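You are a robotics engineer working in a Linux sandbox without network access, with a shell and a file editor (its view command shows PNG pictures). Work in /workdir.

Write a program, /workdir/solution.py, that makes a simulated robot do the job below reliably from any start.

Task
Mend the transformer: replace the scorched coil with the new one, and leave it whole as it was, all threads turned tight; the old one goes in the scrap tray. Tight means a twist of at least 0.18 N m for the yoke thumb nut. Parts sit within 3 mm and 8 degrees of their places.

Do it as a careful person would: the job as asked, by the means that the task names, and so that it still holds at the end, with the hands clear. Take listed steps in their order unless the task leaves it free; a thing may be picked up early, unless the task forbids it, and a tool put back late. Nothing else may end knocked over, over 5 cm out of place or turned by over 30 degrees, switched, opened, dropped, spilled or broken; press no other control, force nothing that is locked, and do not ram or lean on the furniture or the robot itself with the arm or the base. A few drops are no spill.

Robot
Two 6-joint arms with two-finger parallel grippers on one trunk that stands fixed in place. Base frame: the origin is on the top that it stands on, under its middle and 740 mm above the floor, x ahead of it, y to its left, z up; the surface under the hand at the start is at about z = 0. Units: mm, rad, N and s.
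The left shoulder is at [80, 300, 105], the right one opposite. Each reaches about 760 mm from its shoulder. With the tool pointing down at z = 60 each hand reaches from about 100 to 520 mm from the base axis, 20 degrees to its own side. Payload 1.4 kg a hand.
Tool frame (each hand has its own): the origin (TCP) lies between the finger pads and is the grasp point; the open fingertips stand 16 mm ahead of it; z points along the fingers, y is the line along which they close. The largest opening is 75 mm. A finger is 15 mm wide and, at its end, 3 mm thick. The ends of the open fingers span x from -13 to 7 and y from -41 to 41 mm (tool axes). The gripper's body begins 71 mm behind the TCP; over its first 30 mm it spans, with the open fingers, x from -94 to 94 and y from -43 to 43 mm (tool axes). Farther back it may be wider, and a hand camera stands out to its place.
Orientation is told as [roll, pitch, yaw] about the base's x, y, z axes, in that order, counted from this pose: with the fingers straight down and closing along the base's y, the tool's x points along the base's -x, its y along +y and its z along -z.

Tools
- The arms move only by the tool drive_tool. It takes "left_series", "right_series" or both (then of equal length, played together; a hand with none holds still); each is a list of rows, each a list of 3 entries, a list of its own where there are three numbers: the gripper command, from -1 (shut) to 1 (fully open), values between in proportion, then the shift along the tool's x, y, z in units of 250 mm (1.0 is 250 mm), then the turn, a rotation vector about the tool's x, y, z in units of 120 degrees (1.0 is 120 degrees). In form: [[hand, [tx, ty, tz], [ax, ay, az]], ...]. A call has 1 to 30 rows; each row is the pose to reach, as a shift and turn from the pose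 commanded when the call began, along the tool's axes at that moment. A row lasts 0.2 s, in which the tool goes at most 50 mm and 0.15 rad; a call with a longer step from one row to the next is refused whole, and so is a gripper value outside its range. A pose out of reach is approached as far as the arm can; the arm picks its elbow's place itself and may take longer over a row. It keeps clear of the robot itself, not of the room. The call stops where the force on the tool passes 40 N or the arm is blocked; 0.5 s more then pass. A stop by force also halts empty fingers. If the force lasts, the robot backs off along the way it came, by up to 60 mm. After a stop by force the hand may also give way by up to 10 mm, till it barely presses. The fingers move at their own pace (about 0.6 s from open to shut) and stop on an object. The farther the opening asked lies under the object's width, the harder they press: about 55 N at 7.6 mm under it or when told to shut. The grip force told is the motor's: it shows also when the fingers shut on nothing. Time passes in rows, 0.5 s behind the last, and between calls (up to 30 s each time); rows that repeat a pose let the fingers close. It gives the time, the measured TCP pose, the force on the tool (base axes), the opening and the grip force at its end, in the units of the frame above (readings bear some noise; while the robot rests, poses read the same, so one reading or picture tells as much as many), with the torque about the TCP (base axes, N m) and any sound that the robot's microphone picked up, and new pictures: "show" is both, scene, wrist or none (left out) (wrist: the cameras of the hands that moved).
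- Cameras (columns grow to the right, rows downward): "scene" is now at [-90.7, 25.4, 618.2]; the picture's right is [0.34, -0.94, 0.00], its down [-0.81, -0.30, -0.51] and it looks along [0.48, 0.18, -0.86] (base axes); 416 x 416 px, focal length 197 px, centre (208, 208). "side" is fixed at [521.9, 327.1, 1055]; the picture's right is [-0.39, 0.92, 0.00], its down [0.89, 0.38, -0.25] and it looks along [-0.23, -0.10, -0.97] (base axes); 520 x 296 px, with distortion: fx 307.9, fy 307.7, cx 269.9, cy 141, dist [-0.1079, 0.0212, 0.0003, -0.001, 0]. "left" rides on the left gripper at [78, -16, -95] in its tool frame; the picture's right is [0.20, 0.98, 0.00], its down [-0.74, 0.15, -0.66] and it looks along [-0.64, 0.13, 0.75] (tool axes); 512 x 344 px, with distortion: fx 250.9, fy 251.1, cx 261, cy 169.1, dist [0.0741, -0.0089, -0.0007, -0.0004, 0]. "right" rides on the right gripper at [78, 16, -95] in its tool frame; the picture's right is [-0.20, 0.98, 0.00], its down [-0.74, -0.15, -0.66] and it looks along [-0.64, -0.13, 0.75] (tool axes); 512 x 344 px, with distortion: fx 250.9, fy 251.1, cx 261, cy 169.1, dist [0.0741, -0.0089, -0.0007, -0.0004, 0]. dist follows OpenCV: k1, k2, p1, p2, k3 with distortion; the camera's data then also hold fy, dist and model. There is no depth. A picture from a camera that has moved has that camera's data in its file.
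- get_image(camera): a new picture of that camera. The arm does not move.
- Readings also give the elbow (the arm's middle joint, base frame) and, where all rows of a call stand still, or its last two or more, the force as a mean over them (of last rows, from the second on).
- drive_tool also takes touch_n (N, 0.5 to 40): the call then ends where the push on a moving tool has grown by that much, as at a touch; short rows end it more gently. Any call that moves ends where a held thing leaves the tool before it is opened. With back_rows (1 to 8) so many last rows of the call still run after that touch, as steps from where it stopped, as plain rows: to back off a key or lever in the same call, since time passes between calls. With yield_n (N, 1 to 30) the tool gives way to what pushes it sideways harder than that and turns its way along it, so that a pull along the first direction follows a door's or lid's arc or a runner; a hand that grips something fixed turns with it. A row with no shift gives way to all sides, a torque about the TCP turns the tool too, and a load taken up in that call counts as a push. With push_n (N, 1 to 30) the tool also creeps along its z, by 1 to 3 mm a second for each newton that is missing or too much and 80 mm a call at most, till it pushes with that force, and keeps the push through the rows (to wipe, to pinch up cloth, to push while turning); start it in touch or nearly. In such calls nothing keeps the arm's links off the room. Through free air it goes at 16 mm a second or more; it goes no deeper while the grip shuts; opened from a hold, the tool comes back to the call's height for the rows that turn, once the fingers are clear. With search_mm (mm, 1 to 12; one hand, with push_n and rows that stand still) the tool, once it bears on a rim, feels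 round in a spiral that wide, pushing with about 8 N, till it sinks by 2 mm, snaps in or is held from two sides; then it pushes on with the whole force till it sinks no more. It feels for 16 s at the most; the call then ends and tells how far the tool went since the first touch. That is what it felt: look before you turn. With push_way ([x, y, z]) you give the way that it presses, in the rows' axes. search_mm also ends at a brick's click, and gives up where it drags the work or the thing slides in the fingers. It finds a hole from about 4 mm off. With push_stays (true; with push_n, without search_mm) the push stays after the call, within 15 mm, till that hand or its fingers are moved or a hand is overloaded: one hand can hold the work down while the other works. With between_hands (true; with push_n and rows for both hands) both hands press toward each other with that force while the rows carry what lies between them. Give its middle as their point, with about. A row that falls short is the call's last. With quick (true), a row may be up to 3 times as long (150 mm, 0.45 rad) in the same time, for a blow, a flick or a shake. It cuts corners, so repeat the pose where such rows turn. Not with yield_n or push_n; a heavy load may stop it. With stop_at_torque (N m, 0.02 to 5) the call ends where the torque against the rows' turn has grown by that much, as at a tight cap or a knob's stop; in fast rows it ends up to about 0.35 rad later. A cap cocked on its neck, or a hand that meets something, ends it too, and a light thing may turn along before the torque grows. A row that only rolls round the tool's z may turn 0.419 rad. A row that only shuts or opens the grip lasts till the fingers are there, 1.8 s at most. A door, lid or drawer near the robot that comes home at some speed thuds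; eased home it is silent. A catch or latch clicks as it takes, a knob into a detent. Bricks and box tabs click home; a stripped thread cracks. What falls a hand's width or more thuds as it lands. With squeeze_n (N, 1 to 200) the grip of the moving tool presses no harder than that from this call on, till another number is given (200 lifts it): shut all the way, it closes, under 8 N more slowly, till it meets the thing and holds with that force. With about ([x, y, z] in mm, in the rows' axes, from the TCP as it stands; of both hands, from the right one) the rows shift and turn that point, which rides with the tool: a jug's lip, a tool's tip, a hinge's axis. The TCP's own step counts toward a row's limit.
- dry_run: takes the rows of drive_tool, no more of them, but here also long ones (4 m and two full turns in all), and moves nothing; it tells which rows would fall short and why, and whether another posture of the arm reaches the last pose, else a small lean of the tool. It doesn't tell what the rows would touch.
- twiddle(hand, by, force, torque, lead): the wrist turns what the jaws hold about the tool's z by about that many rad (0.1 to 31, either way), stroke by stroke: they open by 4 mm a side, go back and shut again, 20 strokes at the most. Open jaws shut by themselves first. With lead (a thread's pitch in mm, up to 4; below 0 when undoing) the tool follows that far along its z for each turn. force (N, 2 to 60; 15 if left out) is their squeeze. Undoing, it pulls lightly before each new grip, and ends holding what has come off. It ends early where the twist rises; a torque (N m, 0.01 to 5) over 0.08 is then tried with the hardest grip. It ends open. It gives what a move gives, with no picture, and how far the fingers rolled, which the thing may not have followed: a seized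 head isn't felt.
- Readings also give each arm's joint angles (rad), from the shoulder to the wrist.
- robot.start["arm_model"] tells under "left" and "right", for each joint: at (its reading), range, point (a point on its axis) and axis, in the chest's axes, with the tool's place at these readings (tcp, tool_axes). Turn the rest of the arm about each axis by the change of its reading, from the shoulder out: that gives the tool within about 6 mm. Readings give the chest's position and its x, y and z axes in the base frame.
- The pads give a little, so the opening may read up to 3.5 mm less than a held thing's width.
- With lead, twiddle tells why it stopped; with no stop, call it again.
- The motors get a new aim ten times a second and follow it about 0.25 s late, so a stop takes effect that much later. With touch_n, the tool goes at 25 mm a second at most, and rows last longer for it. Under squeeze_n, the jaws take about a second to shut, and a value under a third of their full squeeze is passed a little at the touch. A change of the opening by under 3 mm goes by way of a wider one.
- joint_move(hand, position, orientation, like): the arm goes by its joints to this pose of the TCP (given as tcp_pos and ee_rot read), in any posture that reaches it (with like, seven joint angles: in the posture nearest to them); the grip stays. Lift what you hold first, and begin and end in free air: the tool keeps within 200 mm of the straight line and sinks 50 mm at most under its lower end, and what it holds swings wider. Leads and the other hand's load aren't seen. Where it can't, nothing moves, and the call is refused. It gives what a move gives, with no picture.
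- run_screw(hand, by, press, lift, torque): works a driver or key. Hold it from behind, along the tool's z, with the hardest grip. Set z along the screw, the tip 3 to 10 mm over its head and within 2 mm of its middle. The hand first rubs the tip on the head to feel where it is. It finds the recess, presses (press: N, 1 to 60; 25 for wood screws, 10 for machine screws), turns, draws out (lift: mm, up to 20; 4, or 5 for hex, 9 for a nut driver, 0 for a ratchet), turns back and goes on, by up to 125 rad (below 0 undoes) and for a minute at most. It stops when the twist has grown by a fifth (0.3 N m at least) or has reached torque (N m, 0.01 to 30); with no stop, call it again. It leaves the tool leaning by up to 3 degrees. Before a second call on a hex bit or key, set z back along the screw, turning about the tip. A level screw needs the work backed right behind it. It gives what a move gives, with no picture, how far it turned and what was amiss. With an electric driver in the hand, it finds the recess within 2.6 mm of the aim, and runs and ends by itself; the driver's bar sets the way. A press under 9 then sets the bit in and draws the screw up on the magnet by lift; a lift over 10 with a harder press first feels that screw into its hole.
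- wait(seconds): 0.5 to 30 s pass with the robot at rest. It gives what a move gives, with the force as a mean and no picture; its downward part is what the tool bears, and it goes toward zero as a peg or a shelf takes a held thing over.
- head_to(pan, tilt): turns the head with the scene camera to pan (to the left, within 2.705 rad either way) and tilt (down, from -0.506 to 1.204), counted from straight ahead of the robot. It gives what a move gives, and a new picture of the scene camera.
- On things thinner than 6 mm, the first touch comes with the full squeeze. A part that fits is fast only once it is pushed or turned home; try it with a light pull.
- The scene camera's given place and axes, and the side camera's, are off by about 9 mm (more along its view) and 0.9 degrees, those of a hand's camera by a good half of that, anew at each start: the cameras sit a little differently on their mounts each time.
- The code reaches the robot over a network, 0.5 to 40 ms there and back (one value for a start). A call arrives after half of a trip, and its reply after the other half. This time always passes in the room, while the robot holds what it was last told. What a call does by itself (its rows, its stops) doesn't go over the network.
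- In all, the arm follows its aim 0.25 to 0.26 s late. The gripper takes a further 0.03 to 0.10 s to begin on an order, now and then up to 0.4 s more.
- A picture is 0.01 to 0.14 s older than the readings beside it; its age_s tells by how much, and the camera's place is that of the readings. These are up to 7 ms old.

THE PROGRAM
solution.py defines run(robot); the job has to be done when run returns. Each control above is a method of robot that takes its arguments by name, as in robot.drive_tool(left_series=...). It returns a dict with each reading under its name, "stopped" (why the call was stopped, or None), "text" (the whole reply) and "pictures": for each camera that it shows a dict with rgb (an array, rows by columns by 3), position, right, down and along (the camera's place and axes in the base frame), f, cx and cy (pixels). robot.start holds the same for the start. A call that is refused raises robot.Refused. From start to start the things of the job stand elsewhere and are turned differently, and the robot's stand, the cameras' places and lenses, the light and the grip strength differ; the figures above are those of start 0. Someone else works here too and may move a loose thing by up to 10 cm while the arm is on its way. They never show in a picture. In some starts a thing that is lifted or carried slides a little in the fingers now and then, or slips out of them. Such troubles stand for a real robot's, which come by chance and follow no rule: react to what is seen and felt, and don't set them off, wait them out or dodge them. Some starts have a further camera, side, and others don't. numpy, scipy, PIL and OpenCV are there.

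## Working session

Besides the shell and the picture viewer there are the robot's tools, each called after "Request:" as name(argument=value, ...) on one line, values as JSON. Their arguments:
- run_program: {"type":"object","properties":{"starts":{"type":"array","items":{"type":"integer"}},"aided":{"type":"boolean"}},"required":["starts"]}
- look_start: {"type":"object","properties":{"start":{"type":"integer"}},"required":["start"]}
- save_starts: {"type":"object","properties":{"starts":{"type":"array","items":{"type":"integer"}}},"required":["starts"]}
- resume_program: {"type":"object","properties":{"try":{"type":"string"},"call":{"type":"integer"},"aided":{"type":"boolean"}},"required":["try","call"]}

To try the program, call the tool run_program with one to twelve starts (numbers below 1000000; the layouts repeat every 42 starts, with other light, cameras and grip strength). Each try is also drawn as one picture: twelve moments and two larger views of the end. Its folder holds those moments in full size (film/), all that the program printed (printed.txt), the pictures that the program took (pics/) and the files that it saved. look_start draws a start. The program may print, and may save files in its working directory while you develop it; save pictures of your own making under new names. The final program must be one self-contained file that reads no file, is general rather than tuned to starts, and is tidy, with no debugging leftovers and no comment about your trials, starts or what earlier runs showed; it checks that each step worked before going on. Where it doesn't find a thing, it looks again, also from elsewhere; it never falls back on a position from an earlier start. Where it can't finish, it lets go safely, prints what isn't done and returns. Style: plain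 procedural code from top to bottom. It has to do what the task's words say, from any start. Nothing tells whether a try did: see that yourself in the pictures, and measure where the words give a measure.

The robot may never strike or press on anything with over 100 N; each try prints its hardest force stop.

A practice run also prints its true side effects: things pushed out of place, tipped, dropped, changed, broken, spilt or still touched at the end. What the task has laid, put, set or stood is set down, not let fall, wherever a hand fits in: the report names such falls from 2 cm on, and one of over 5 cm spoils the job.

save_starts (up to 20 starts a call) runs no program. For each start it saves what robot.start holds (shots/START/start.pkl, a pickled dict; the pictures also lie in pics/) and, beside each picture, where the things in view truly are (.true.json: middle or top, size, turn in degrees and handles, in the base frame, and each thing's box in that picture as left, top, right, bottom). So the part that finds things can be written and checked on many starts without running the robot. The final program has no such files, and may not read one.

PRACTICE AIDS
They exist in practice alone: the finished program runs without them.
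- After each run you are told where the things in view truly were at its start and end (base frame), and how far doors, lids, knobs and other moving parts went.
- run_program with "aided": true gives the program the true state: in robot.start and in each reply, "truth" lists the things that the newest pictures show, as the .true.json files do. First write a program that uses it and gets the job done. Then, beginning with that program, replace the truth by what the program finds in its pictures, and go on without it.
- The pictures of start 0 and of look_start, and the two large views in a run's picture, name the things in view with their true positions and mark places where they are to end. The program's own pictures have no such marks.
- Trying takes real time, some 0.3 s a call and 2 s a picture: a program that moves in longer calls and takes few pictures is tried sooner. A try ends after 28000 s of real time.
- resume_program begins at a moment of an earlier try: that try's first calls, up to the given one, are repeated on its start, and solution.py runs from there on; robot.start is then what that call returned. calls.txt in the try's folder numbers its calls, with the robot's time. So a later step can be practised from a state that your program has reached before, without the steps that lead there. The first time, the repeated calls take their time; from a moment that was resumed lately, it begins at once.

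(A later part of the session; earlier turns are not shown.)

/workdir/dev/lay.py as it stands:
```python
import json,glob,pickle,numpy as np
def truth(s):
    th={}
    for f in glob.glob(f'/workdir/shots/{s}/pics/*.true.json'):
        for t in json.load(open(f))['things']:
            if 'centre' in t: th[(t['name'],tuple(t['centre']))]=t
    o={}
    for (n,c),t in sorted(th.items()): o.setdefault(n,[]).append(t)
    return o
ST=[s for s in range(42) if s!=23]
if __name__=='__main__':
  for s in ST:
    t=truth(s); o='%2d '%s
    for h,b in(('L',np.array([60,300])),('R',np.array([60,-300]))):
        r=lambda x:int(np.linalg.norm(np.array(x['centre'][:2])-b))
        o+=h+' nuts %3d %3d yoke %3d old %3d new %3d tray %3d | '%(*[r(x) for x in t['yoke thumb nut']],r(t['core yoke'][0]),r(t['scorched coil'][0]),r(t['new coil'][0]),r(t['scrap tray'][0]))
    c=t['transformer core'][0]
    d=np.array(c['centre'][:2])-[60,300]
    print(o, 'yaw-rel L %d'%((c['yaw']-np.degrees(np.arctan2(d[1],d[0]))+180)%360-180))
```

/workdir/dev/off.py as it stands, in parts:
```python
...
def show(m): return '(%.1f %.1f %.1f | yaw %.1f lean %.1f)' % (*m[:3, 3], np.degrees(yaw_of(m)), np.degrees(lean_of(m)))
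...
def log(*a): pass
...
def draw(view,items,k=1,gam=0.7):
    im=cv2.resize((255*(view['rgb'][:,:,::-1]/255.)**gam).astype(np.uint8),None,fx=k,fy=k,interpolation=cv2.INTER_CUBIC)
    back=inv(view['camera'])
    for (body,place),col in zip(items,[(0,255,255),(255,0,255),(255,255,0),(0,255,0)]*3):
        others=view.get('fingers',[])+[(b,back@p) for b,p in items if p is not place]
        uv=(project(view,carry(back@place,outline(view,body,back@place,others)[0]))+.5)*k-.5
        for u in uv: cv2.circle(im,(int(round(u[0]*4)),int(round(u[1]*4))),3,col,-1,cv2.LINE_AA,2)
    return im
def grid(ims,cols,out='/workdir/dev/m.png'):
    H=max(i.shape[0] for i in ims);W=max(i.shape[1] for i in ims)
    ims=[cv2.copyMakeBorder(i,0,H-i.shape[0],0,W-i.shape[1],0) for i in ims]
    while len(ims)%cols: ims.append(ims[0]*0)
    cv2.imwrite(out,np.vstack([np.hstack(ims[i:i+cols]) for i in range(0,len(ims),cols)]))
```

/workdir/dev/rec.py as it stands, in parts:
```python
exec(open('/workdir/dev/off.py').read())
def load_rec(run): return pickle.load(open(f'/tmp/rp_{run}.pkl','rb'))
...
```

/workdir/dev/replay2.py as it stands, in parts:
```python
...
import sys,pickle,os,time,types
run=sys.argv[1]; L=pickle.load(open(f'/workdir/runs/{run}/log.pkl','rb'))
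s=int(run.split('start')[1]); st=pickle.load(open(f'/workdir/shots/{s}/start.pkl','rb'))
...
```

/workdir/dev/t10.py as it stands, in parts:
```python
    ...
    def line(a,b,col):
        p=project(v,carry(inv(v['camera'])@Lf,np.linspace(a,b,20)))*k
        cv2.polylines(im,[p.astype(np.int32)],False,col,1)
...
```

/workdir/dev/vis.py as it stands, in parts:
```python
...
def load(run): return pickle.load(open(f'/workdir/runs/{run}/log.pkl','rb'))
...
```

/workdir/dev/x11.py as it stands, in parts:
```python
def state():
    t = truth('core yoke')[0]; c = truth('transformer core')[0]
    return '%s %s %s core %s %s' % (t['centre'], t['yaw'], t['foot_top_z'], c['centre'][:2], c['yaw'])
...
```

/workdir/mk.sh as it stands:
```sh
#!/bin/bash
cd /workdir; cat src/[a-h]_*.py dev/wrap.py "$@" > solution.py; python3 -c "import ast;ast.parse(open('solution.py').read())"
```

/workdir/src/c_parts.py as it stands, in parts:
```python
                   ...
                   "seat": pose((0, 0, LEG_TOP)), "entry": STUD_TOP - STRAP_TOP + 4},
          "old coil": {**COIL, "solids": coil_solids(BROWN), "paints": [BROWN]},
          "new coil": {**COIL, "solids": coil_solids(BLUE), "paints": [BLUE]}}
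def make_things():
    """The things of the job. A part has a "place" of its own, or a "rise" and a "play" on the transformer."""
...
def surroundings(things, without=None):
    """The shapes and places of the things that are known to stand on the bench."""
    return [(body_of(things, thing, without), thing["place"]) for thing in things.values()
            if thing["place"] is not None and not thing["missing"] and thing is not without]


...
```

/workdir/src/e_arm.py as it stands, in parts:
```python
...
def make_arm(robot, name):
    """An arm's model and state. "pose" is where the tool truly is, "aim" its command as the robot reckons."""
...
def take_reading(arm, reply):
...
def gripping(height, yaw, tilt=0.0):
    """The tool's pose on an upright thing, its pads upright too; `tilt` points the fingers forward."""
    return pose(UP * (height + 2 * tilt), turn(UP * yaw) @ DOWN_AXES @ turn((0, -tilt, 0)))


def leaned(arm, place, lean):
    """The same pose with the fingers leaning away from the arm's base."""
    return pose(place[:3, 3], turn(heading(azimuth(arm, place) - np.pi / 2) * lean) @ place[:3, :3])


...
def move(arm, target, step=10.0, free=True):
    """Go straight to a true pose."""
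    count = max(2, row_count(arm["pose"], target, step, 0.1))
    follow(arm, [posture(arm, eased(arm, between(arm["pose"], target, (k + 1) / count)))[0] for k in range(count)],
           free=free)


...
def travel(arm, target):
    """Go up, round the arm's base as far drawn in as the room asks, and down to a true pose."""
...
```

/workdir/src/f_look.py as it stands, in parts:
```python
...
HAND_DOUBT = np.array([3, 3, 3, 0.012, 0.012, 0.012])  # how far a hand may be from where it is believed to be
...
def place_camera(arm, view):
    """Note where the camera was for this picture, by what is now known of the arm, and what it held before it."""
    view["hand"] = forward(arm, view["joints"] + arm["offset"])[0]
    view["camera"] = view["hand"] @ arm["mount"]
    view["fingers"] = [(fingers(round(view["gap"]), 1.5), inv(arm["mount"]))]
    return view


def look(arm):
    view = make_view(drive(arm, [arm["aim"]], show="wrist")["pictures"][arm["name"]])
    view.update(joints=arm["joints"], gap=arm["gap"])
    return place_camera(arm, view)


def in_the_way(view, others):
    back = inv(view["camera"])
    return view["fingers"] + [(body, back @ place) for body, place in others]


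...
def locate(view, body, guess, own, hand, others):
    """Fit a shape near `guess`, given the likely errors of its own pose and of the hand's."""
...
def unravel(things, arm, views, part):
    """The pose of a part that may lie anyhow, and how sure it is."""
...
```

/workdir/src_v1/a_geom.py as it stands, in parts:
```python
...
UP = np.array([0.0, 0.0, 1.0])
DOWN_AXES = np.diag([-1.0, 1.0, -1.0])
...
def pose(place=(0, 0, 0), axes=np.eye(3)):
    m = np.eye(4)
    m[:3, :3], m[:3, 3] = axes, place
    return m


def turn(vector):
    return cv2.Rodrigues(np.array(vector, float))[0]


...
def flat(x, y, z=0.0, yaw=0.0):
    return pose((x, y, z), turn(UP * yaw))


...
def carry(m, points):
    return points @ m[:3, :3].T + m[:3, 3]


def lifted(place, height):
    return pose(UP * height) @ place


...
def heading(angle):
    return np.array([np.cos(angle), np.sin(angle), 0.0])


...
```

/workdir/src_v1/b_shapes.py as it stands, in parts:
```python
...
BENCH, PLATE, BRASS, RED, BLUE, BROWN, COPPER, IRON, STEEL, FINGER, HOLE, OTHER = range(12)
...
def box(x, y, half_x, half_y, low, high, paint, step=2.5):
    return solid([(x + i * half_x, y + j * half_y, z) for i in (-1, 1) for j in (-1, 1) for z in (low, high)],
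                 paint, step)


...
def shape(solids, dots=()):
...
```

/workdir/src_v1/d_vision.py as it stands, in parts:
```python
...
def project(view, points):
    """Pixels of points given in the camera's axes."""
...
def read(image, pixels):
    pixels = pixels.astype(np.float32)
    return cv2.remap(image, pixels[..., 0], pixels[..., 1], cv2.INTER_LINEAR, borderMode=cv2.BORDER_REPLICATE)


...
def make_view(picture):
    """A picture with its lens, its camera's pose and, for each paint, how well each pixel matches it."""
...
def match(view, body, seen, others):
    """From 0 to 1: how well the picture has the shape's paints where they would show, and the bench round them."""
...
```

Request:
run_program(starts=[12])

```text
start 12: the program ran to its end; ended at 6 s after 11 calls; force stops 0; side effects: none; picture: runs/028_start12/film.png
truly, at the start (base frame, mm): transformer core middle [186.0, 96.0, 57.0], turned -173.0 degrees; red transformer coil middle [224.0, 101.0, 55.0], turned -173.0 degrees; new coil middle [358.0, 146.0, 22.0], turned -30.0 degrees; core yoke middle [186.0, 96.0, 91.0], turned -173.0 degrees; yoke thumb nut middle [273.0, 107.0, 111.0], turned -173.0 degrees; yoke thumb nut middle [98.0, 84.0, 111.0], turned -173.0 degrees; scorched coil middle [147.0, 91.0, 55.0], turned -173.0 degrees; scrap tray top [213.0, 398.0, 4.0], turned -79.0 degrees; scrap tray middle [213.0, 398.0, 20.0], turned -79.0 degrees; marker pen middle [580.0, -410.0, 9.0], turned -110.0 degrees; leaflet middle [558.0, 50.0, 133.0], turned -90.0 degrees
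truly, at the end (base frame, mm): transformer core middle [186.0, 96.0, 57.0], turned -173.0 degrees; red transformer coil middle [224.0, 101.0, 55.0], turned -173.0 degrees; new coil middle [358.0, 146.0, 22.0], turned -30.0 degrees; core yoke middle [186.0, 96.0, 91.0], turned -173.0 degrees; yoke thumb nut middle [273.0, 107.0, 111.0], turned -173.0 degrees; yoke thumb nut middle [98.0, 84.0, 111.0], turned -173.0 degrees; scorched coil middle [147.0, 91.0, 55.0], turned -173.0 degrees; scrap tray top [213.0, 398.0, 4.0], turned -79.0 degrees; marker pen middle [580.0, -410.0, 9.0], turned -110.0 degrees; scrap tray middle [213.0, 398.0, 20.0], turned -79.0 degrees; leaflet middle [558.0, 50.0, 133.0], turned -90.0 degrees
```

```bash
cd /workdir && cut -c1-300 runs/028_start12/log.txt
```

```text
#1 drive_tool left 21 {'show': 'none'} t 4.8 p [328.8, 301.9, 298.8] [0.01, -0.897, -0.005] F [0.5, -0.8, 2.1] T [0.0, 0.05, 0.0] gap 75.1 0.1 []
#2 drive_tool left 1 {'show': 'none'} t 5.5 p [328.8, 301.9, 298.7] [0.01, -0.897, -0.005] F [0.4, -0.7, 2.7] T [0.05, 0.07, 0.01] gap 75.1 0.0 []
REFUSED joint_move it found no way there; nothing moved
REFUSED joint_move it found no way there; nothing moved
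REFUSED joint_move it found no way there; nothing moved
REFUSED joint_move it found no way there; nothing moved
#3 drive_tool left 1 {'show': 'none'} t 6.4 p [328.7, 301.9, 298.8] [0.009, -0.897, -0.004] F [1.8, -0.6, 1.9] T [-0.01, 0.06, 0.02] gap 48.1 0.1 []
REFUSED joint_move it found no way there; nothing moved
REFUSED joint_move it found no way there; nothing moved
REFUSED joint_move it found no way there; nothing moved
REFUSED joint_move it found no way there; nothing moved
```

```bash
cd /workdir && cat > dev/x14.py <<'EOF'
def main(robot):
    arm, other = make_arm(robot, 'left'), make_arm(robot, 'right')
    move(arm, lifted(leaned(arm, pose((330, 300, 0)) @ gripping(150, 0), 0.9), 120))
    move(arm, leaned(arm, pose(arm['base'] + heading(0) * 260) @ gripping(240, 0), 1.3))
    travel(arm, leaned(arm, pose(arm['base'] + heading(-1.2) * 260) @ gripping(200, -1.2), 1.3))
    for gap in (75, 48):
        for yaw in (0.37, 1.94, -1.2):
            other['grip'] = gap / 37.5 - 1
            travel(other, pose(arm['base'] + heading(-1.2) * 440) @ gripping(110, yaw))
            look(arm)
EOF
./mk.sh dev/x14.py
```

```text
(no output)
```

Request:
run_program(starts=[8], aided=true)

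```text
start 8: the program ran to its end; ended at 45 s after 17 calls; force stops 0; side effects: none; picture: runs/029_start8/film.png
truly, at the start (base frame, mm): transformer core middle [299.0, 335.0, 57.0], turned -37.0 degrees; red transformer coil middle [268.0, 359.0, 55.0], turned -37.0 degrees; new coil middle [366.0, 80.0, 22.0], turned 100.0 degrees; core yoke middle [299.0, 335.0, 91.0], turned -37.0 degrees; yoke thumb nut middle [229.0, 389.0, 111.0], turned -37.0 degrees; yoke thumb nut middle [369.0, 282.0, 111.0], turned -37.0 degrees; scorched coil middle [330.0, 312.0, 55.0], turned -37.0 degrees; scrap tray top [386.0, 588.0, 4.0], turned -87.0 degrees; leaflet middle [533.0, 214.0, 133.0], turned -90.0 degrees; marker pen middle [580.0, -210.0, 9.0], turned -110.0 degrees; scrap tray middle [386.0, 588.0, 20.0], turned -87.0 degrees
truly, at the end (base frame, mm): transformer core middle [299.0, 335.0, 57.0], turned -37.0 degrees; red transformer coil middle [268.0, 359.0, 55.0], turned -37.0 degrees; new coil middle [366.0, 80.0, 22.0], turned 100.0 degrees; core yoke middle [299.0, 335.0, 91.0], turned -37.0 degrees; yoke thumb nut middle [229.0, 389.0, 111.0], turned -37.0 degrees; yoke thumb nut middle [369.0, 282.0, 111.0], turned -37.0 degrees; scorched coil middle [330.0, 312.0, 55.0], turned -37.0 degrees; scrap tray top [386.0, 588.0, 4.0], turned -87.0 degrees; marker pen middle [580.0, -210.0, 9.0], turned -110.0 degrees; leaflet middle [533.0, 214.0, 133.0], turned -90.0 degrees
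```

```bash
cd /workdir && python3 - <<'EOF'
exec(open('dev/off.py').read())
L=pickle.load(open('runs/029_start8/log.pkl','rb'))
ims=[]
for l in L:
    p=l['r'].get('pictures',{}).get('left')
    if p is not None and l['kw'].get('show')=='wrist':
        ims.append(cv2.resize((255*(p['rgb'][::-1,::-1,::-1]/255.)**0.55).astype(np.uint8),None,fx=1,fy=1))
        print(l['n'],l['r']['right_tcp_pos'],l['r']['right_ee_rot'])
grid(ims,3,'/tmp/g.png')
EOF
```

```text
5 [216.9, -110.8, 109.1] [0.0, 0.003, 0.367]
7 [219.6, -109.5, 109.5] [-0.002, 0.0, 1.942]
10 [220.4, -109.9, 111.8] [0.002, 0.001, -1.201]
12 [219.1, -109.4, 111.4] [-0.003, 0.0, 0.372]
14 [219.6, -109.1, 108.9] [0.001, 0.0, 1.943]
17 [221.4, -111.9, 109.0] [0.0, -0.002, -1.211]
```

View /tmp/g.png

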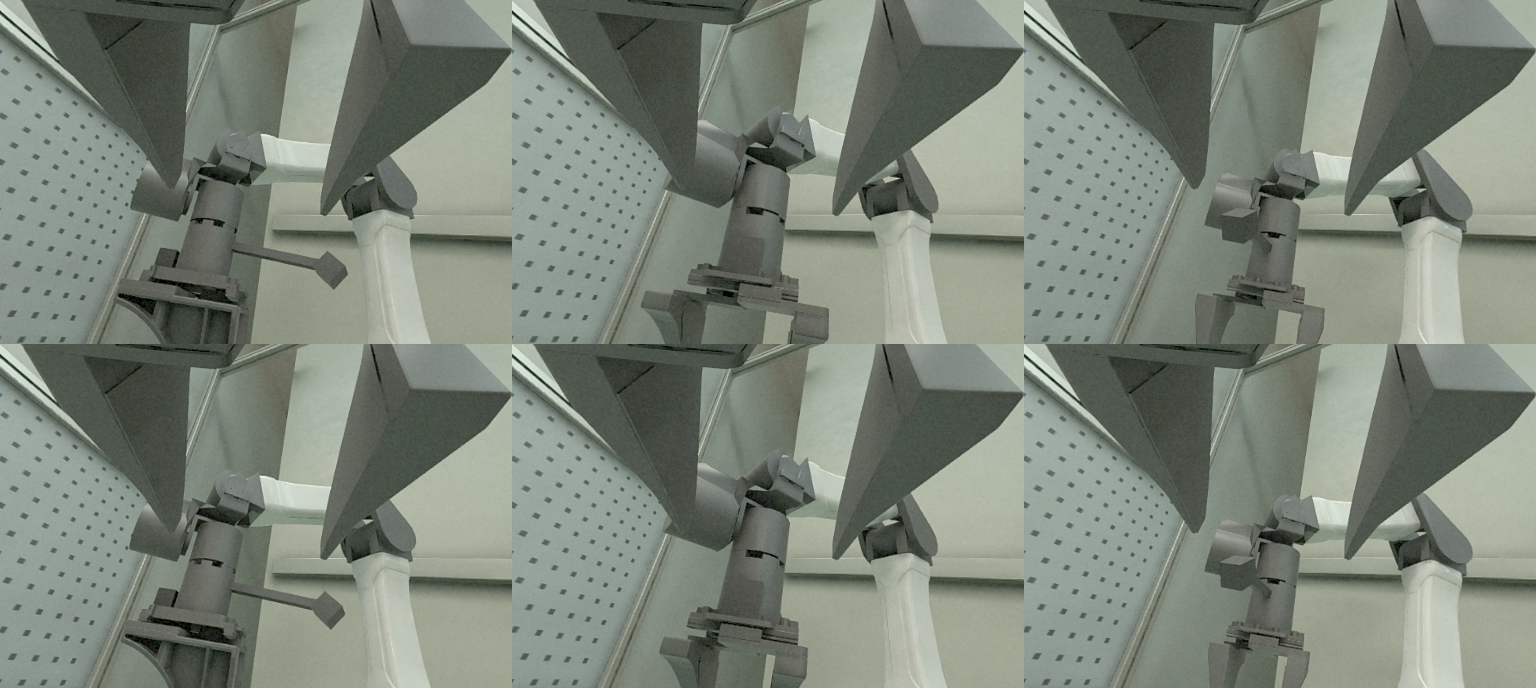

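```bash
cd /workdir && sed -i 's/gripping(200, -1.2), 1.3/gripping(190, -1.2), 1.0/; s/gripping(110, yaw)/gripping(140, yaw)/; s/for gap in (75, 48)/for gap in (48,)/; s/(0.37, 1.94, -1.2)/(0.37, 1.94, -1.2)/; s/heading(-1.2) \* 440/heading(-1.15) * 430/' dev/x14.py && ./mk.sh dev/x14.py
```

```text
(no output)
```

Request:
run_program(starts=[8], aided=true)

```text
start 8: the program ran to its end; ended at 25 s after 9 calls; force stops 0; side effects: none; picture: runs/030_start8/film.png
truly, at the start (base frame, mm): transformer core middle [299.0, 335.0, 57.0], turned -37.0 degrees; red transformer coil middle [268.0, 359.0, 55.0], turned -37.0 degrees; new coil middle [366.0, 80.0, 22.0], turned 100.0 degrees; core yoke middle [299.0, 335.0, 91.0], turned -37.0 degrees; yoke thumb nut middle [229.0, 389.0, 111.0], turned -37.0 degrees; yoke thumb nut middle [369.0, 282.0, 111.0], turned -37.0 degrees; scorched coil middle [330.0, 312.0, 55.0], turned -37.0 degrees; scrap tray top [386.0, 588.0, 4.0], turned -87.0 degrees; leaflet middle [533.0, 214.0, 133.0], turned -90.0 degrees; marker pen middle [580.0, -210.0, 9.0], turned -110.0 degrees; scrap tray middle [386.0, 588.0, 20.0], turned -87.0 degrees
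truly, at the end (base frame, mm): transformer core middle [299.0, 335.0, 57.0], turned -37.0 degrees; red transformer coil middle [268.0, 359.0, 55.0], turned -37.0 degrees; new coil middle [366.0, 80.0, 22.0], turned 100.0 degrees; core yoke middle [299.0, 335.0, 91.0], turned -37.0 degrees; yoke thumb nut middle [229.0, 389.0, 111.0], turned -37.0 degrees; yoke thumb nut middle [369.0, 282.0, 111.0], turned -37.0 degrees; scorched coil middle [330.0, 312.0, 55.0], turned -37.0 degrees; scrap tray top [386.0, 588.0, 4.0], turned -87.0 degrees; marker pen middle [580.0, -210.0, 9.0], turned -110.0 degrees; leaflet middle [533.0, 214.0, 133.0], turned -90.0 degrees
```

```bash
cd /workdir && cat > dev/hs.py <<'EOF'
exec(open('dev/off.py').read())
L=pickle.load(open('runs/030_start8/log.pkl','rb'))
ims=[]; k=0
for l in L:
    p=l['r'].get('pictures',{}).get('left')
    if p is not None and l['kw'].get('show')=='wrist':
        v=make_view(p); r=l['r']
        T=pose(r['right_tcp_pos'],Rotation.from_euler('xyz',r['right_ee_rot']).as_matrix()@DOWN_AXES)
        S=inv(v['camera'])@T; eye=inv(S)[:3,3]; print(eye)
        u,z=np.meshgrid(np.arange(-130,130,0.5),np.arange(-190,50,0.5))
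        if k==0: P=np.stack([u,u*0+np.sign(eye[1])*36,z],-1)
        else: P=np.stack([u*0+(-50 if eye[0]<0 else 0),u,z],-1)
        px=project(v,carry(S,P))
        im=cv2.remap((255*(v['rgb'][:,:,::-1]/255.)**0.5).astype(np.uint8),px[...,0].astype('f4'),px[...,1].astype('f4'),cv2.INTER_CUBIC)
        for a in range(-120,130,20):
            cv2.line(im,((a+130)*2,0),((a+130)*2,8),(0,255,255)); cv2.putText(im,str(a),((a+130)*2-12,20),0,0.35,(0,0,255))
            for b in range(-180,50,20): cv2.circle(im,((a+130)*2,(b+190)*2),1,(0,255,255),-1)
        for b in range(-180,50,20): cv2.putText(im,str(b),(0,(b+190)*2+4),0,0.35,(0,0,255))
        ims.append(im); k+=1
grid(ims,3,'/tmp/g.png')
EOF
python3 dev/hs.py
```

```text
[ 36.69 293.65 -38.08]
[-292.46   38.13  -38.69]
[294.05 -37.38 -37.3 ]
```

View /tmp/g.png

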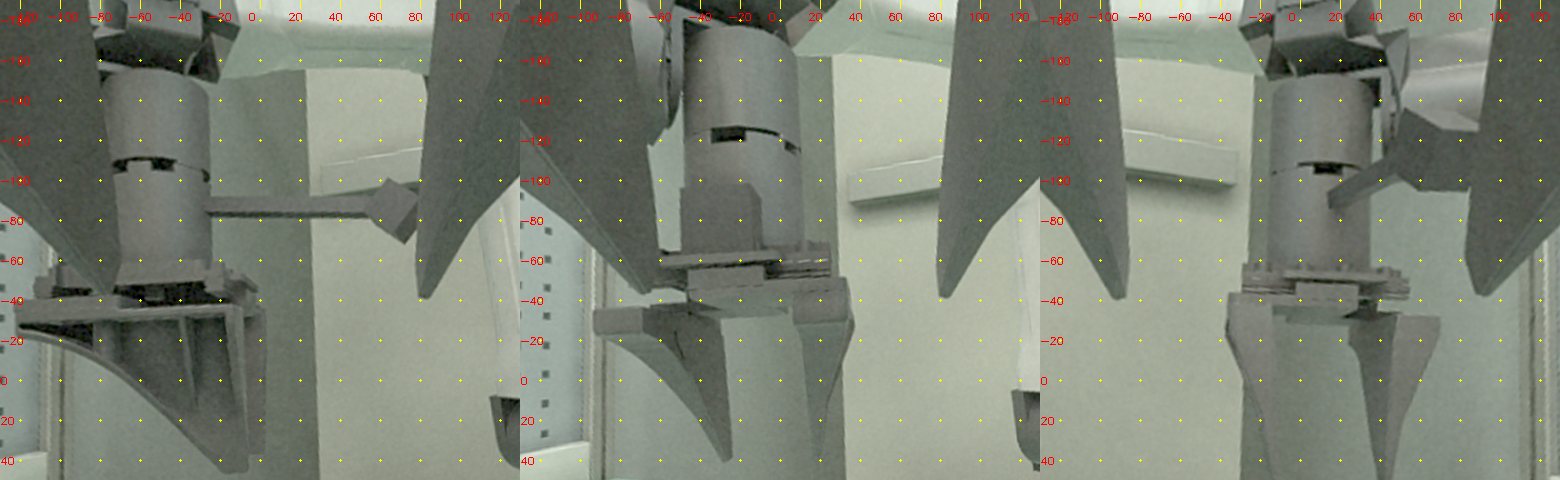

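```bash
cd /workdir && cp -r src src_v2 && cat > dev/tg.py <<'EOF'
exec(open('/workdir/dev/off.py').read())
_L={}
def load(run,cp):
    if run not in _L: _L[run]={l['n']:l for l in pickle.load(open(f'/workdir/runs/{run}/log.pkl','rb'))}
    old,arms,k=pickle.load(open(f'/workdir/runs/{run}/cp_{cp}.pkl','rb')); things=make_things()
    for n,t in things.items(): t.update({key:old[n][key] for key in ('place','rise','missing','fallen','play','tight','home') if key in old[n]})
    for a,b in (arms,arms[::-1]):
        a['mate']=b; a.setdefault('tried',[])
        for v in a['views']:
            w=make_view(dict(rgb=v['rgb'],position=(0,0,0),right=(1,0,0),down=(0,1,0),along=(0,0,1),f=1,cx=0,cy=0)); v['paint'],v['rgb']=w['paint'],w['rgb']
    return things,arms,_L[run]
def view_at(L,arm,n):
    r=L[n]['r']; take_reading(arm,r); v=make_view(r['pictures'][arm['name']]); v.update(joints=arm['joints'],gap=arm['gap']); return place_camera(arm,v)
def looks_before(L,n,k=3): return [m for m in sorted(L) if m<=n and L[m]['kw'].get('show')=='wrist'][-k:]
TN={'yoke':'core yoke','old coil':'scorched coil','new coil':'new coil'}
def cases(run):
    """all examinations of a run: (call of last look, part)"""
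    out=[]; n=0
    for line in open(f'/workdir/runs/{run}/log.txt'):
        if line.startswith('#'): n=int(line.split()[0][1:])
        if line.startswith('unravel'):
            w=line.split(); out.append((n,w[1],w[2] if w[2]=='yoke' else w[2]+' '+w[3]))
    return out
def test(run,cp,n,name,k=3,**state):
    things,arms,L=load(run,cp); ns=looks_before(L,n,k); arm=[a for a in arms if a['name']+'_series' in L[ns[-1]]['kw']][0]
    for key,v in state.items(): things[key.replace('_',' ')].update(v)
    views=[view_at(L,arm,m) for m in ns]; part=things[name]; part.update(rise=None,missing=True,fallen=True)
    if 'tumbled' in globals(): tumbled(part)
    t=time.time(); sure,place=unravel(things,arm,views,part)
    tr=[(t['centre'],t['yaw'],t['tilt']) for t in L[ns[0]]['r'].get('truth',[]) if t['name']==TN.get(name,'yoke thumb nut') and 'centre' in t and t['centre'][2]<105]
    print(run,n,name,'=>',round(sure,2),place is not None and (carry(place,UP*part['middle']).round(),show(place)),'TRUE',tr,'%.0fs'%(time.time()-t),flush=True)
    return [draw(v,[(part['body'],place)]) for v in views] if place is not None else []
EOF
python3 - <<'EOF'
exec(open('/workdir/dev/tg.py').read())
import os
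for r in sorted(glob.glob('runs/026*')):
    r=r[5:]; print(r,sorted(int(f[3:-4]) for f in os.listdir('runs/'+r) if f.startswith('cp_')),cases(r))
EOF
```

```text
026_start13 [20, 66, 134, 164, 199, 223, 244, 327] [(158, 'far', 'yoke'), (164, 'near', 'yoke'), (265, 'far', 'first nut'), (271, 'near', 'first nut')]
026_start17 [33, 79, 152, 184, 221] [(178, 'far', 'yoke'), (184, 'near', 'yoke')]
026_start20 [21, 64, 115, 161, 196, 215] [(109, 'far', 'second nut'), (115, 'near', 'second nut'), (136, 'far', 'yoke'), (142, 'near', 'yoke'), (154, 'far', 'yoke'), (160, 'near', 'yoke'), (225, 'far', 'yoke'), (231, 'near', 'yoke'), (243, 'far', 'yoke'), (249, 'near', 'yoke'), (262, 'far', 'yoke'), (275, 'far', 'yoke'), (281, 'near', 'yoke'), (293, 'far', 'yoke'), (299, 'near', 'yoke'), (311, 'far', 'yoke'), (325, 'far', 'yoke'), (331, 'near', 'yoke'), (343, 'far', 'yoke'), (349, 'near', 'yoke'), (361, 'far', 'yoke'), (372, 'far', 'yoke'), (378, 'near', 'yoke'), (390, 'far', 'yoke'), (396, 'near', 'yoke'), (409, 'far', 'yoke'), (415, 'near', 'yoke'), (427, 'far', 'yoke'), (433, 'near', 'yoke'), (445, 'far', 'yoke'), (456, 'far', 'yoke'), (462, 'near', 'yoke'), (474, 'far', 'yoke'), (480, 'near', 'yoke'), (493, 'far', 'yoke'), (499, 'near', 'yoke'), (511, 'far', 'yoke'), (517, 'near', 'yoke'), (529, 'far', 'yoke')]
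026_start22 [20] [(62, 'far', 'first nut'), (68, 'near', 'first nut'), (81, 'far', 'first nut'), (87, 'near', 'first nut'), (114, 'far', 'first nut'), (120, 'near', 'first nut'), (133, 'far', 'first nut'), (139, 'near', 'first nut'), (154, 'far', 'first nut'), (160, 'near', 'first nut')]
026_start3 [20, 67] []
026_start9 [20, 101, 155, 238, 273, 407, 488, 1055] [(65, 'far', 'first nut'), (71, 'near', 'first nut'), (95, 'far', 'first nut'), (101, 'near', 'first nut'), (149, 'far', 'second nut'), (155, 'near', 'second nut'), (178, 'far', 'yoke'), (184, 'near', 'yoke'), (202, 'far', 'yoke'), (208, 'near', 'yoke'), (232, 'far', 'yoke'), (238, 'near', 'yoke'), (298, 'far', 'new coil'), (304, 'near', 'new coil'), (316, 'far', 'new coil'), (322, 'near', 'new coil'), (352, 'far', 'new coil'), (358, 'near', 'new coil'), (378, 'far', 'new coil'), (384, 'near', 'new coil'), (429, 'far', 'yoke'), (435, 'near', 'yoke'), (456, 'far', 'yoke'), (462, 'near', 'yoke'), (513, 'far', 'first nut'), (520, 'near', 'first nut'), (538, 'far', 'first nut'), (545, 'near', 'first nut'), (568, 'far', 'first nut'), (574, 'near', 'first nut'), (598, 'far', 'first nut'), (604, 'near', 'first nut'), (628, 'far', 'first nut'), (634, 'near', 'first nut'), (658, 'far', 'first nut'), (664, 'near', 'first nut'), (688, 'far', 'first nut'), (694, 'near', 'first nut'), (718, 'far', 'first nut'), (724, 'near', 'first nut'), (748, 'far', 'first nut'), (754, 'near', 'first nut'), (778, 'far', 'first nut'), (784, 'near', 'first nut'), (811, 'far', 'first nut'), (817, 'near', 'first nut'), (841, 'far', 'first nut'), (847, 'near', 'first nut'), (871, 'far', 'first nut'), (877, 'near', 'first nut'), (901, 'far', 'first nut'), (907, 'near', 'first nut'), (931, 'far', 'first nut'), (937, 'near', 'first nut'), (961, 'far',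 'first nut'), (968, 'near', 'first nut'), (992, 'far', 'first nut'), (998, 'near', 'first nut')]
```

```bash
cd /workdir && python3 - <<'EOF'
exec(open('/workdir/dev/tg.py').read())
things,arms,L=load('026_start20',161); arm=arms[0]; y=things['yoke']
top=24
full=shape([box(0,0,100,11.9,top-4,top,STEEL),box(0,0,53.2,14,0,top-4,IRON)])
ims=[]
for n in looks_before(L,142)+looks_before(L,231):
    v=view_at(L,arm,n)
    best=None
    for sgn in (1,):
        P=pose((349,316,14))@flat(0,0,0,np.radians(19))@pose(axes=turn((-np.pi/2,0,0)))@pose((0,0,-12))
        pl,found,_=locate(v,full,P,np.r_[4,4,4,.05,.02,.05],HAND_DOUBT,surroundings(things,y))
        print(n,show(pl),round(found,2),round(match(v,full,inv(v['camera'])@pl,in_the_way(v,surroundings(things,y))),2))
    c=project(v,carry(inv(v['camera'])@pl,UP*12)).astype(int)
    im=draw(v,[(full,pl)],2); p=v['paint']
    pm=cv2.resize(np.uint8(255*np.stack([p[IRON]+p[FINGER]*.5,p[BENCH],p[STEEL]],-1).clip(0,1)),None,fx=2,fy=2)
    cut=lambda a:cv2.getRectSubPix(a,(500,260),(float(c[0]*2),float(c[1]*2)))
    ims.append(np.vstack([cut(im),cut(pm)]))
grid(ims,3,'/tmp/g.png')
EOF
```

```text
138 (352.7 307.3 11.3 | yaw 18.3 lean 91.5) 0.87 0.58
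140 (352.6 306.6 12.2 | yaw 19.1 lean 88.3) 0.74 0.46
142 (355.3 300.4 17.7 | yaw 18.8 lean 89.9) 0.44 0.47
227 (352.7 309.3 11.8 | yaw 18.7 lean 91.7) 0.88 0.66
229 (352.4 306.4 12.0 | yaw 19.4 lean 88.5) 0.68 0.48
231 (356.5 301.1 16.9 | yaw 18.7 lean 90.1) 0.44 0.48
```

View /tmp/g.png

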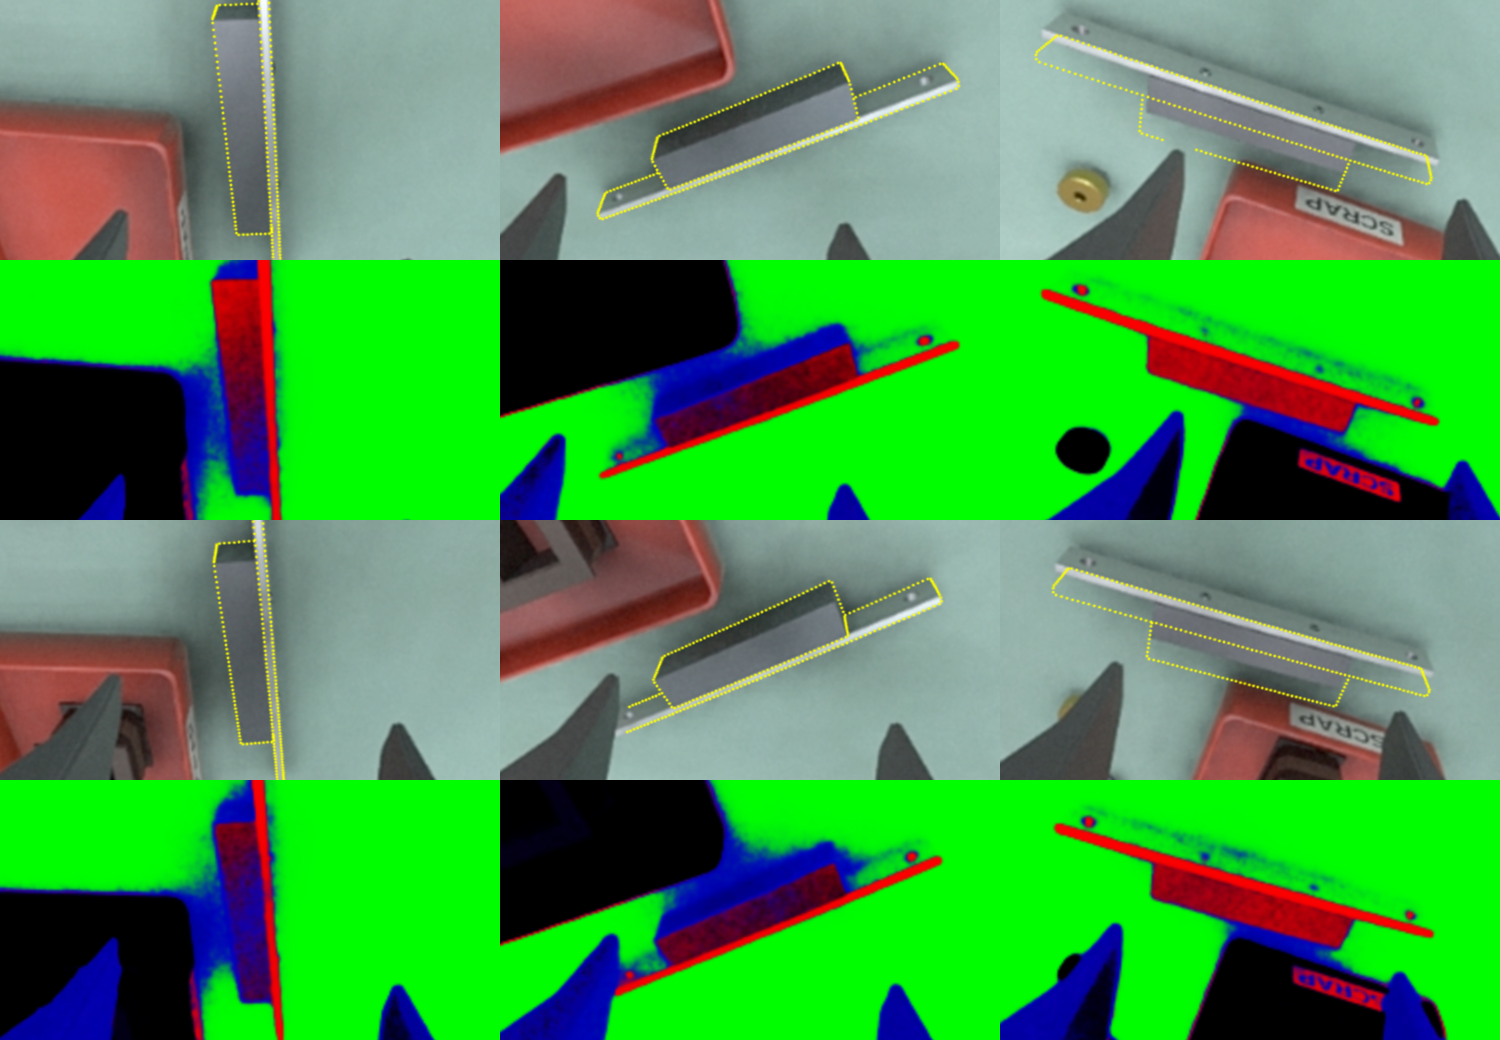

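```bash
cd /workdir && grep -n "SETBACK" runs/026_start3/log.txt | head -8 | cut -c1-150; n=$(grep -n "SETBACK the fingers have missed" runs/026_start3/log.txt | head -1 | cut -d: -f1); sed -n "$((n-14)),$((n+12))p" runs/026_start3/log.txt | cut -c1-330; grep -n "quick" runs/026_start3/log.txt | sed -n 1,4p | cut -c1-300
```

```text
205:SETBACK the second nut slipped out of the fingers
225:SETBACK the second nut doesn't turn: stopped in row 7 (left hand): the held thing left the tool; the commanded pose is now the measured one
242:SETBACK the second nut doesn't turn: stopped in row 7 (left hand): the held thing left the tool; the commanded pose is now the measured one
259:SETBACK the second nut doesn't turn: stopped in row 7 (left hand): the held thing left the tool; the commanded pose is now the measured one
276:SETBACK the second nut doesn't turn: stopped in row 7 (left hand): the held thing left the tool; the commanded pose is now the measured one
293:SETBACK the second nut doesn't turn: stopped in row 7 (left hand): the held thing left the tool; the commanded pose is now the measured one
310:SETBACK the second nut doesn't turn: stopped in row 7 (left hand): the held thing left the tool; the commanded pose is now the measured one
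327:SETBACK the second nut doesn't turn: stopped in row 7 (left hand): the held thing left the tool; the commanded pose is now the measured one
109:#28 drive_tool left 11 {'show': 'none', 'quick': True} t 72.6 p [179.2, 61.5, 125.0] [0.005, 0.009, 0.71] F [0.5, -4.2, -0.5] T [-0.21, -0.3, -0.07] gap 24.2 50.7 []
112:#30 drive_tool left 11 {'show': 'none', 'quick': True} t 76.8 p [180.9, 57.1, 126.8] [-0.006, 0.016, -2.99] F [0.2, -2.8, 0.8] T [0.0, 0.03, 0.03] gap 42.2 0.0 []
113:#31 drive_tool left 11 {'show': 'none', 'quick': True} t 79.8 p [179.7, 61.5, 124.3] [0.012, -0.014, 0.707] F [2.4, -1.4, 0.5] T [-0.29, -0.18, -0.05] gap 24.2 51.1 []
114:#32 drive_tool left 11 {'show': 'none', 'quick': True} t 82.7 p [181.3, 56.7, 127.2] [-0.007, 0.017, -2.989] F [1.7, -2.8, 1.3] T [0.01, 0.07, 0.02] gap 42.2 0.1 []sed: invalid option -- '1'
Usage: sed [OPTION]... {script-only-if-no-other-script} [input-file]...

  -n, --quiet, --silent
                 suppress automatic printing of pattern space
      --debug
                 annotate program execution
  -e script, --expression=script
                 add the script to the commands to be executed
  -f script-file, --file=script-file
                 add the contents of script-file to the commands to be executed
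  --follow-symlinks
                 follow symlinks when processing in place
  -i[SUFFIX], --in-place[=SUFFIX]
                 edit files in place (makes backup if SUFFIX supplied)
  -l N, --line-length=N
                 specify the desired line-wrap length for the 'l' command
  --posix
                 disable all GNU extensions.
  -E, -r, --regexp-extended
                 use extended regular expressions in the script
                 (for portability use POSIX -E).
  -s, --separate
                 consider files as separate rather than as a single,
                 continuous long stream.
      --sandbox
                 operate in sandbox mode (disable e/r/w commands).
  -u, --unbuffered
                 load minimal amounts of data from the input files and flush
                 the output buffers more often
  -z, --null-data
                 separate lines by NUL characters
      --help     display this help and exit
      --version  output version information and exit

If no -e, --expression, -f, or --file option is given, then the first
non-option argument is taken as the sed script to interpret.  All
remaining arguments are names of input files; if no input files are
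specified, then the standard input is read.

GNU sed home page: <https://www.gnu.org/software/sed/>.
General help using GNU software: <https://www.gnu.org/gethelp/>.
```

```bash
cd /workdir && sed -n 196,226p runs/026_start3/log.txt | cut -c1-270
```

```text
#96 drive_tool left 11 {'show': 'none', 'quick': True} t 232.6 p [274.9, 208.6, 126.2] [0.007, -0.033, 1.41] F [2.2, -0.5, -0.2] T [0.22, 0.13, -0.08] gap 24.5 51.0 []
#97 drive_tool left 11 {'show': 'none', 'quick': True} t 235.6 p [277.9, 206.6, 129.5] [-0.017, 0.026, -2.295] F [3.2, -1.3, 1.9] T [0.0, -0.06, 0.05] gap 41.5 0.0 []
#98 drive_tool left 11 {'show': 'none', 'quick': True} t 238.5 p [275.0, 208.4, 127.4] [0.003, -0.029, 1.412] F [2.4, -0.6, 0.3] T [0.05, -0.07, -0.03] gap 24.6 50.5 []
#99 drive_tool left 4 {'show': 'none'} t 239.8 p [273.0, 208.4, 135.4] [0.008, -0.029, 1.403] F [-1.3, 1.0, -1.3] T [0.0, -0.03, 0.06] gap 24.6 51.1 []
  pull 8.0
#100 drive_tool left 2 {'show': 'none'} t 240.8 p [274.1, 208.3, 144.5] [0.007, -0.03, 1.407] F [-1.8, 0.4, -2.8] T [-0.01, -0.03, -0.03] gap 31.6 0.1 []
DROP second nut from (274.8 205.2 124.7 | yaw -123.8 lean 0.7)
#101 drive_tool left 2 {'show': 'none'} t 241.7 p [274.2, 208.3, 144.5] [0.007, -0.03, 1.407] F [-1.7, 0.5, -1.7] T [0.02, -0.02, -0.02] gap 31.6 0.0 []
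#102 drive_tool left 1 {'show': 'none'} t 242.7 p [274.4, 208.4, 144.5] [0.007, -0.03, 1.41] F [-1.5, 0.1, -1.5] T [0.0, -0.02, 0.03] gap 0.0 39.7 []
SETBACK the second nut slipped out of the fingers
#103 drive_tool left 1 {'show': 'none'} t 243.4 p [274.4, 208.3, 144.5] [0.006, -0.03, 1.41] F [-0.1, -0.2, -0.1] T [-0.02, -0.02, -0.02] gap 0.0 38.9 []
#104 drive_tool left 1 {'show': 'none'} t 244.5 p [274.3, 208.1, 144.5] [0.006, -0.03, 1.41] F [-0.5, -0.6, 0.1] T [-0.02, 0.0, -0.02] gap 45.5 0.0 []
STEP bring ('second nut', 'bench')
#105 drive_tool left 19 {'show': 'none'} t 248.9 p [275.4, 208.8, 166.4] [0.016, 0.009, -0.436] F [-1.7, 0.7, -1.3] T [0.01, -0.03, 0.01] gap 45.5 0.0 []
#106 drive_tool left 1 {'show': 'wrist'} t 249.6 p [275.4, 208.7, 166.4] [0.016, 0.009, -0.436] F [-1.4, 1.1, -1.4] T [-0.03, 0.01, 0.02] gap 45.5 0.1 []
  watch transformer 0.86 (227.8 131.9 -1.6 | yaw -123.9 lean 0.6) [  0.31  -3.59   5.35  -6.92 -18.42  27.16]
  on seat second nut 0.88 [-0.4 -0.0 5.6 | 0.1 -0.0 0.0]
strokes [ 0.   -0.11  3.59] radius 237
#107 drive_tool left 19 {'show': 'none'} t 254.7 p [279.3, 204.0, 155.0] [-0.009, 0.028, -2.295] F [2.1, -0.8, 0.3] T [-0.02, -0.01, 0.03] gap 48.5 0.1 []
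#108 drive_tool left 1 {'show': 'wrist'} t 255.4 p [279.3, 204.0, 155.0] [-0.009, 0.028, -2.295] F [2.8, -1.7, 1.3] T [0.01, 0.03, 0.02] gap 48.5 0.1 []
  watch transformer 0.93 (226.2 130.6 0.6 | yaw -124.2 lean 0.5) [  0.04  -3.21   5.18  -6.64 -18.77  26.9 ]
#109 drive_tool left 3 {'show': 'none'} t 257.1 p [279.5, 206.3, 150.1] [-0.011, 0.011, -2.302] F [1.3, -1.7, 0.7] T [0.03, -0.02, -0.03] gap 48.5 0.1 []
#110 drive_tool left 1 {'show': 'wrist'} t 257.8 p [279.5, 206.3, 150.1] [-0.012, 0.011, -2.302] F [1.0, -1.2, 0.6] T [0.0, 0.0, 0.01] gap 48.5 0.1 []
  watch transformer 0.91 (226.7 131.3 0.8 | yaw -123.7 lean 0.6) [ -0.12  -3.98   5.92  -6.65 -18.12  27.78]
#111 drive_tool left 3 {'show': 'none'} t 259.4 p [279.1, 207.7, 131.3] [-0.011, 0.009, -2.291] F [1.7, -1.6, 0.5] T [0.03, -0.02, -0.03] gap 48.5 0.0 []
#112 drive_tool left 1 {'show': 'wrist'} t 260.2 p [279.1, 207.8, 131.3] [-0.011, 0.009, -2.291] F [1.2, -2.1, 1.0] T [0.02, 0.01, -0.02] gap 48.5 0.1 []
  watch transformer 0.92 (226.5 131.2 0.6 | yaw -123.7 lean 0.6) [  0.25  -4.49   6.33  -6.81 -17.47  28.01]
#113 drive_tool left 3 {'show': 'none'} t 261.8 p [279.2, 206.7, 129.7] [-0.01, 0.007, -2.295] F [-0.8, 0.5, -0.1] T [0.0, -0.03, -0.01] gap 48.5 0.0 []
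#114 drive_tool left 11 {'show': 'none', 'quick': True} t 263.9 p [293.9, 192.2, 128.7] [-0.009, -0.086, -0.675] F [0.8, -0.5, 1.6] T [-0.04, -0.01, 0.07] gap 0.0 39.0 ['stopped in row 7 (left hand): the held thing left the tool; the commanded pose is now the measured o
SETBACK the second nut doesn't turn: stopped in row 7 (left hand): the held thing left the tool; the commanded pose is now the measured one
#115 drive_tool left 1 {'show': 'none'} t 264.6 p [291.4, 194.2, 129.2] [-0.012, -0.072, -0.674] F [-0.6, -0.3, -0.1] T [-0.02, -0.03, 0.04] gap 0.0 38.7 []
```

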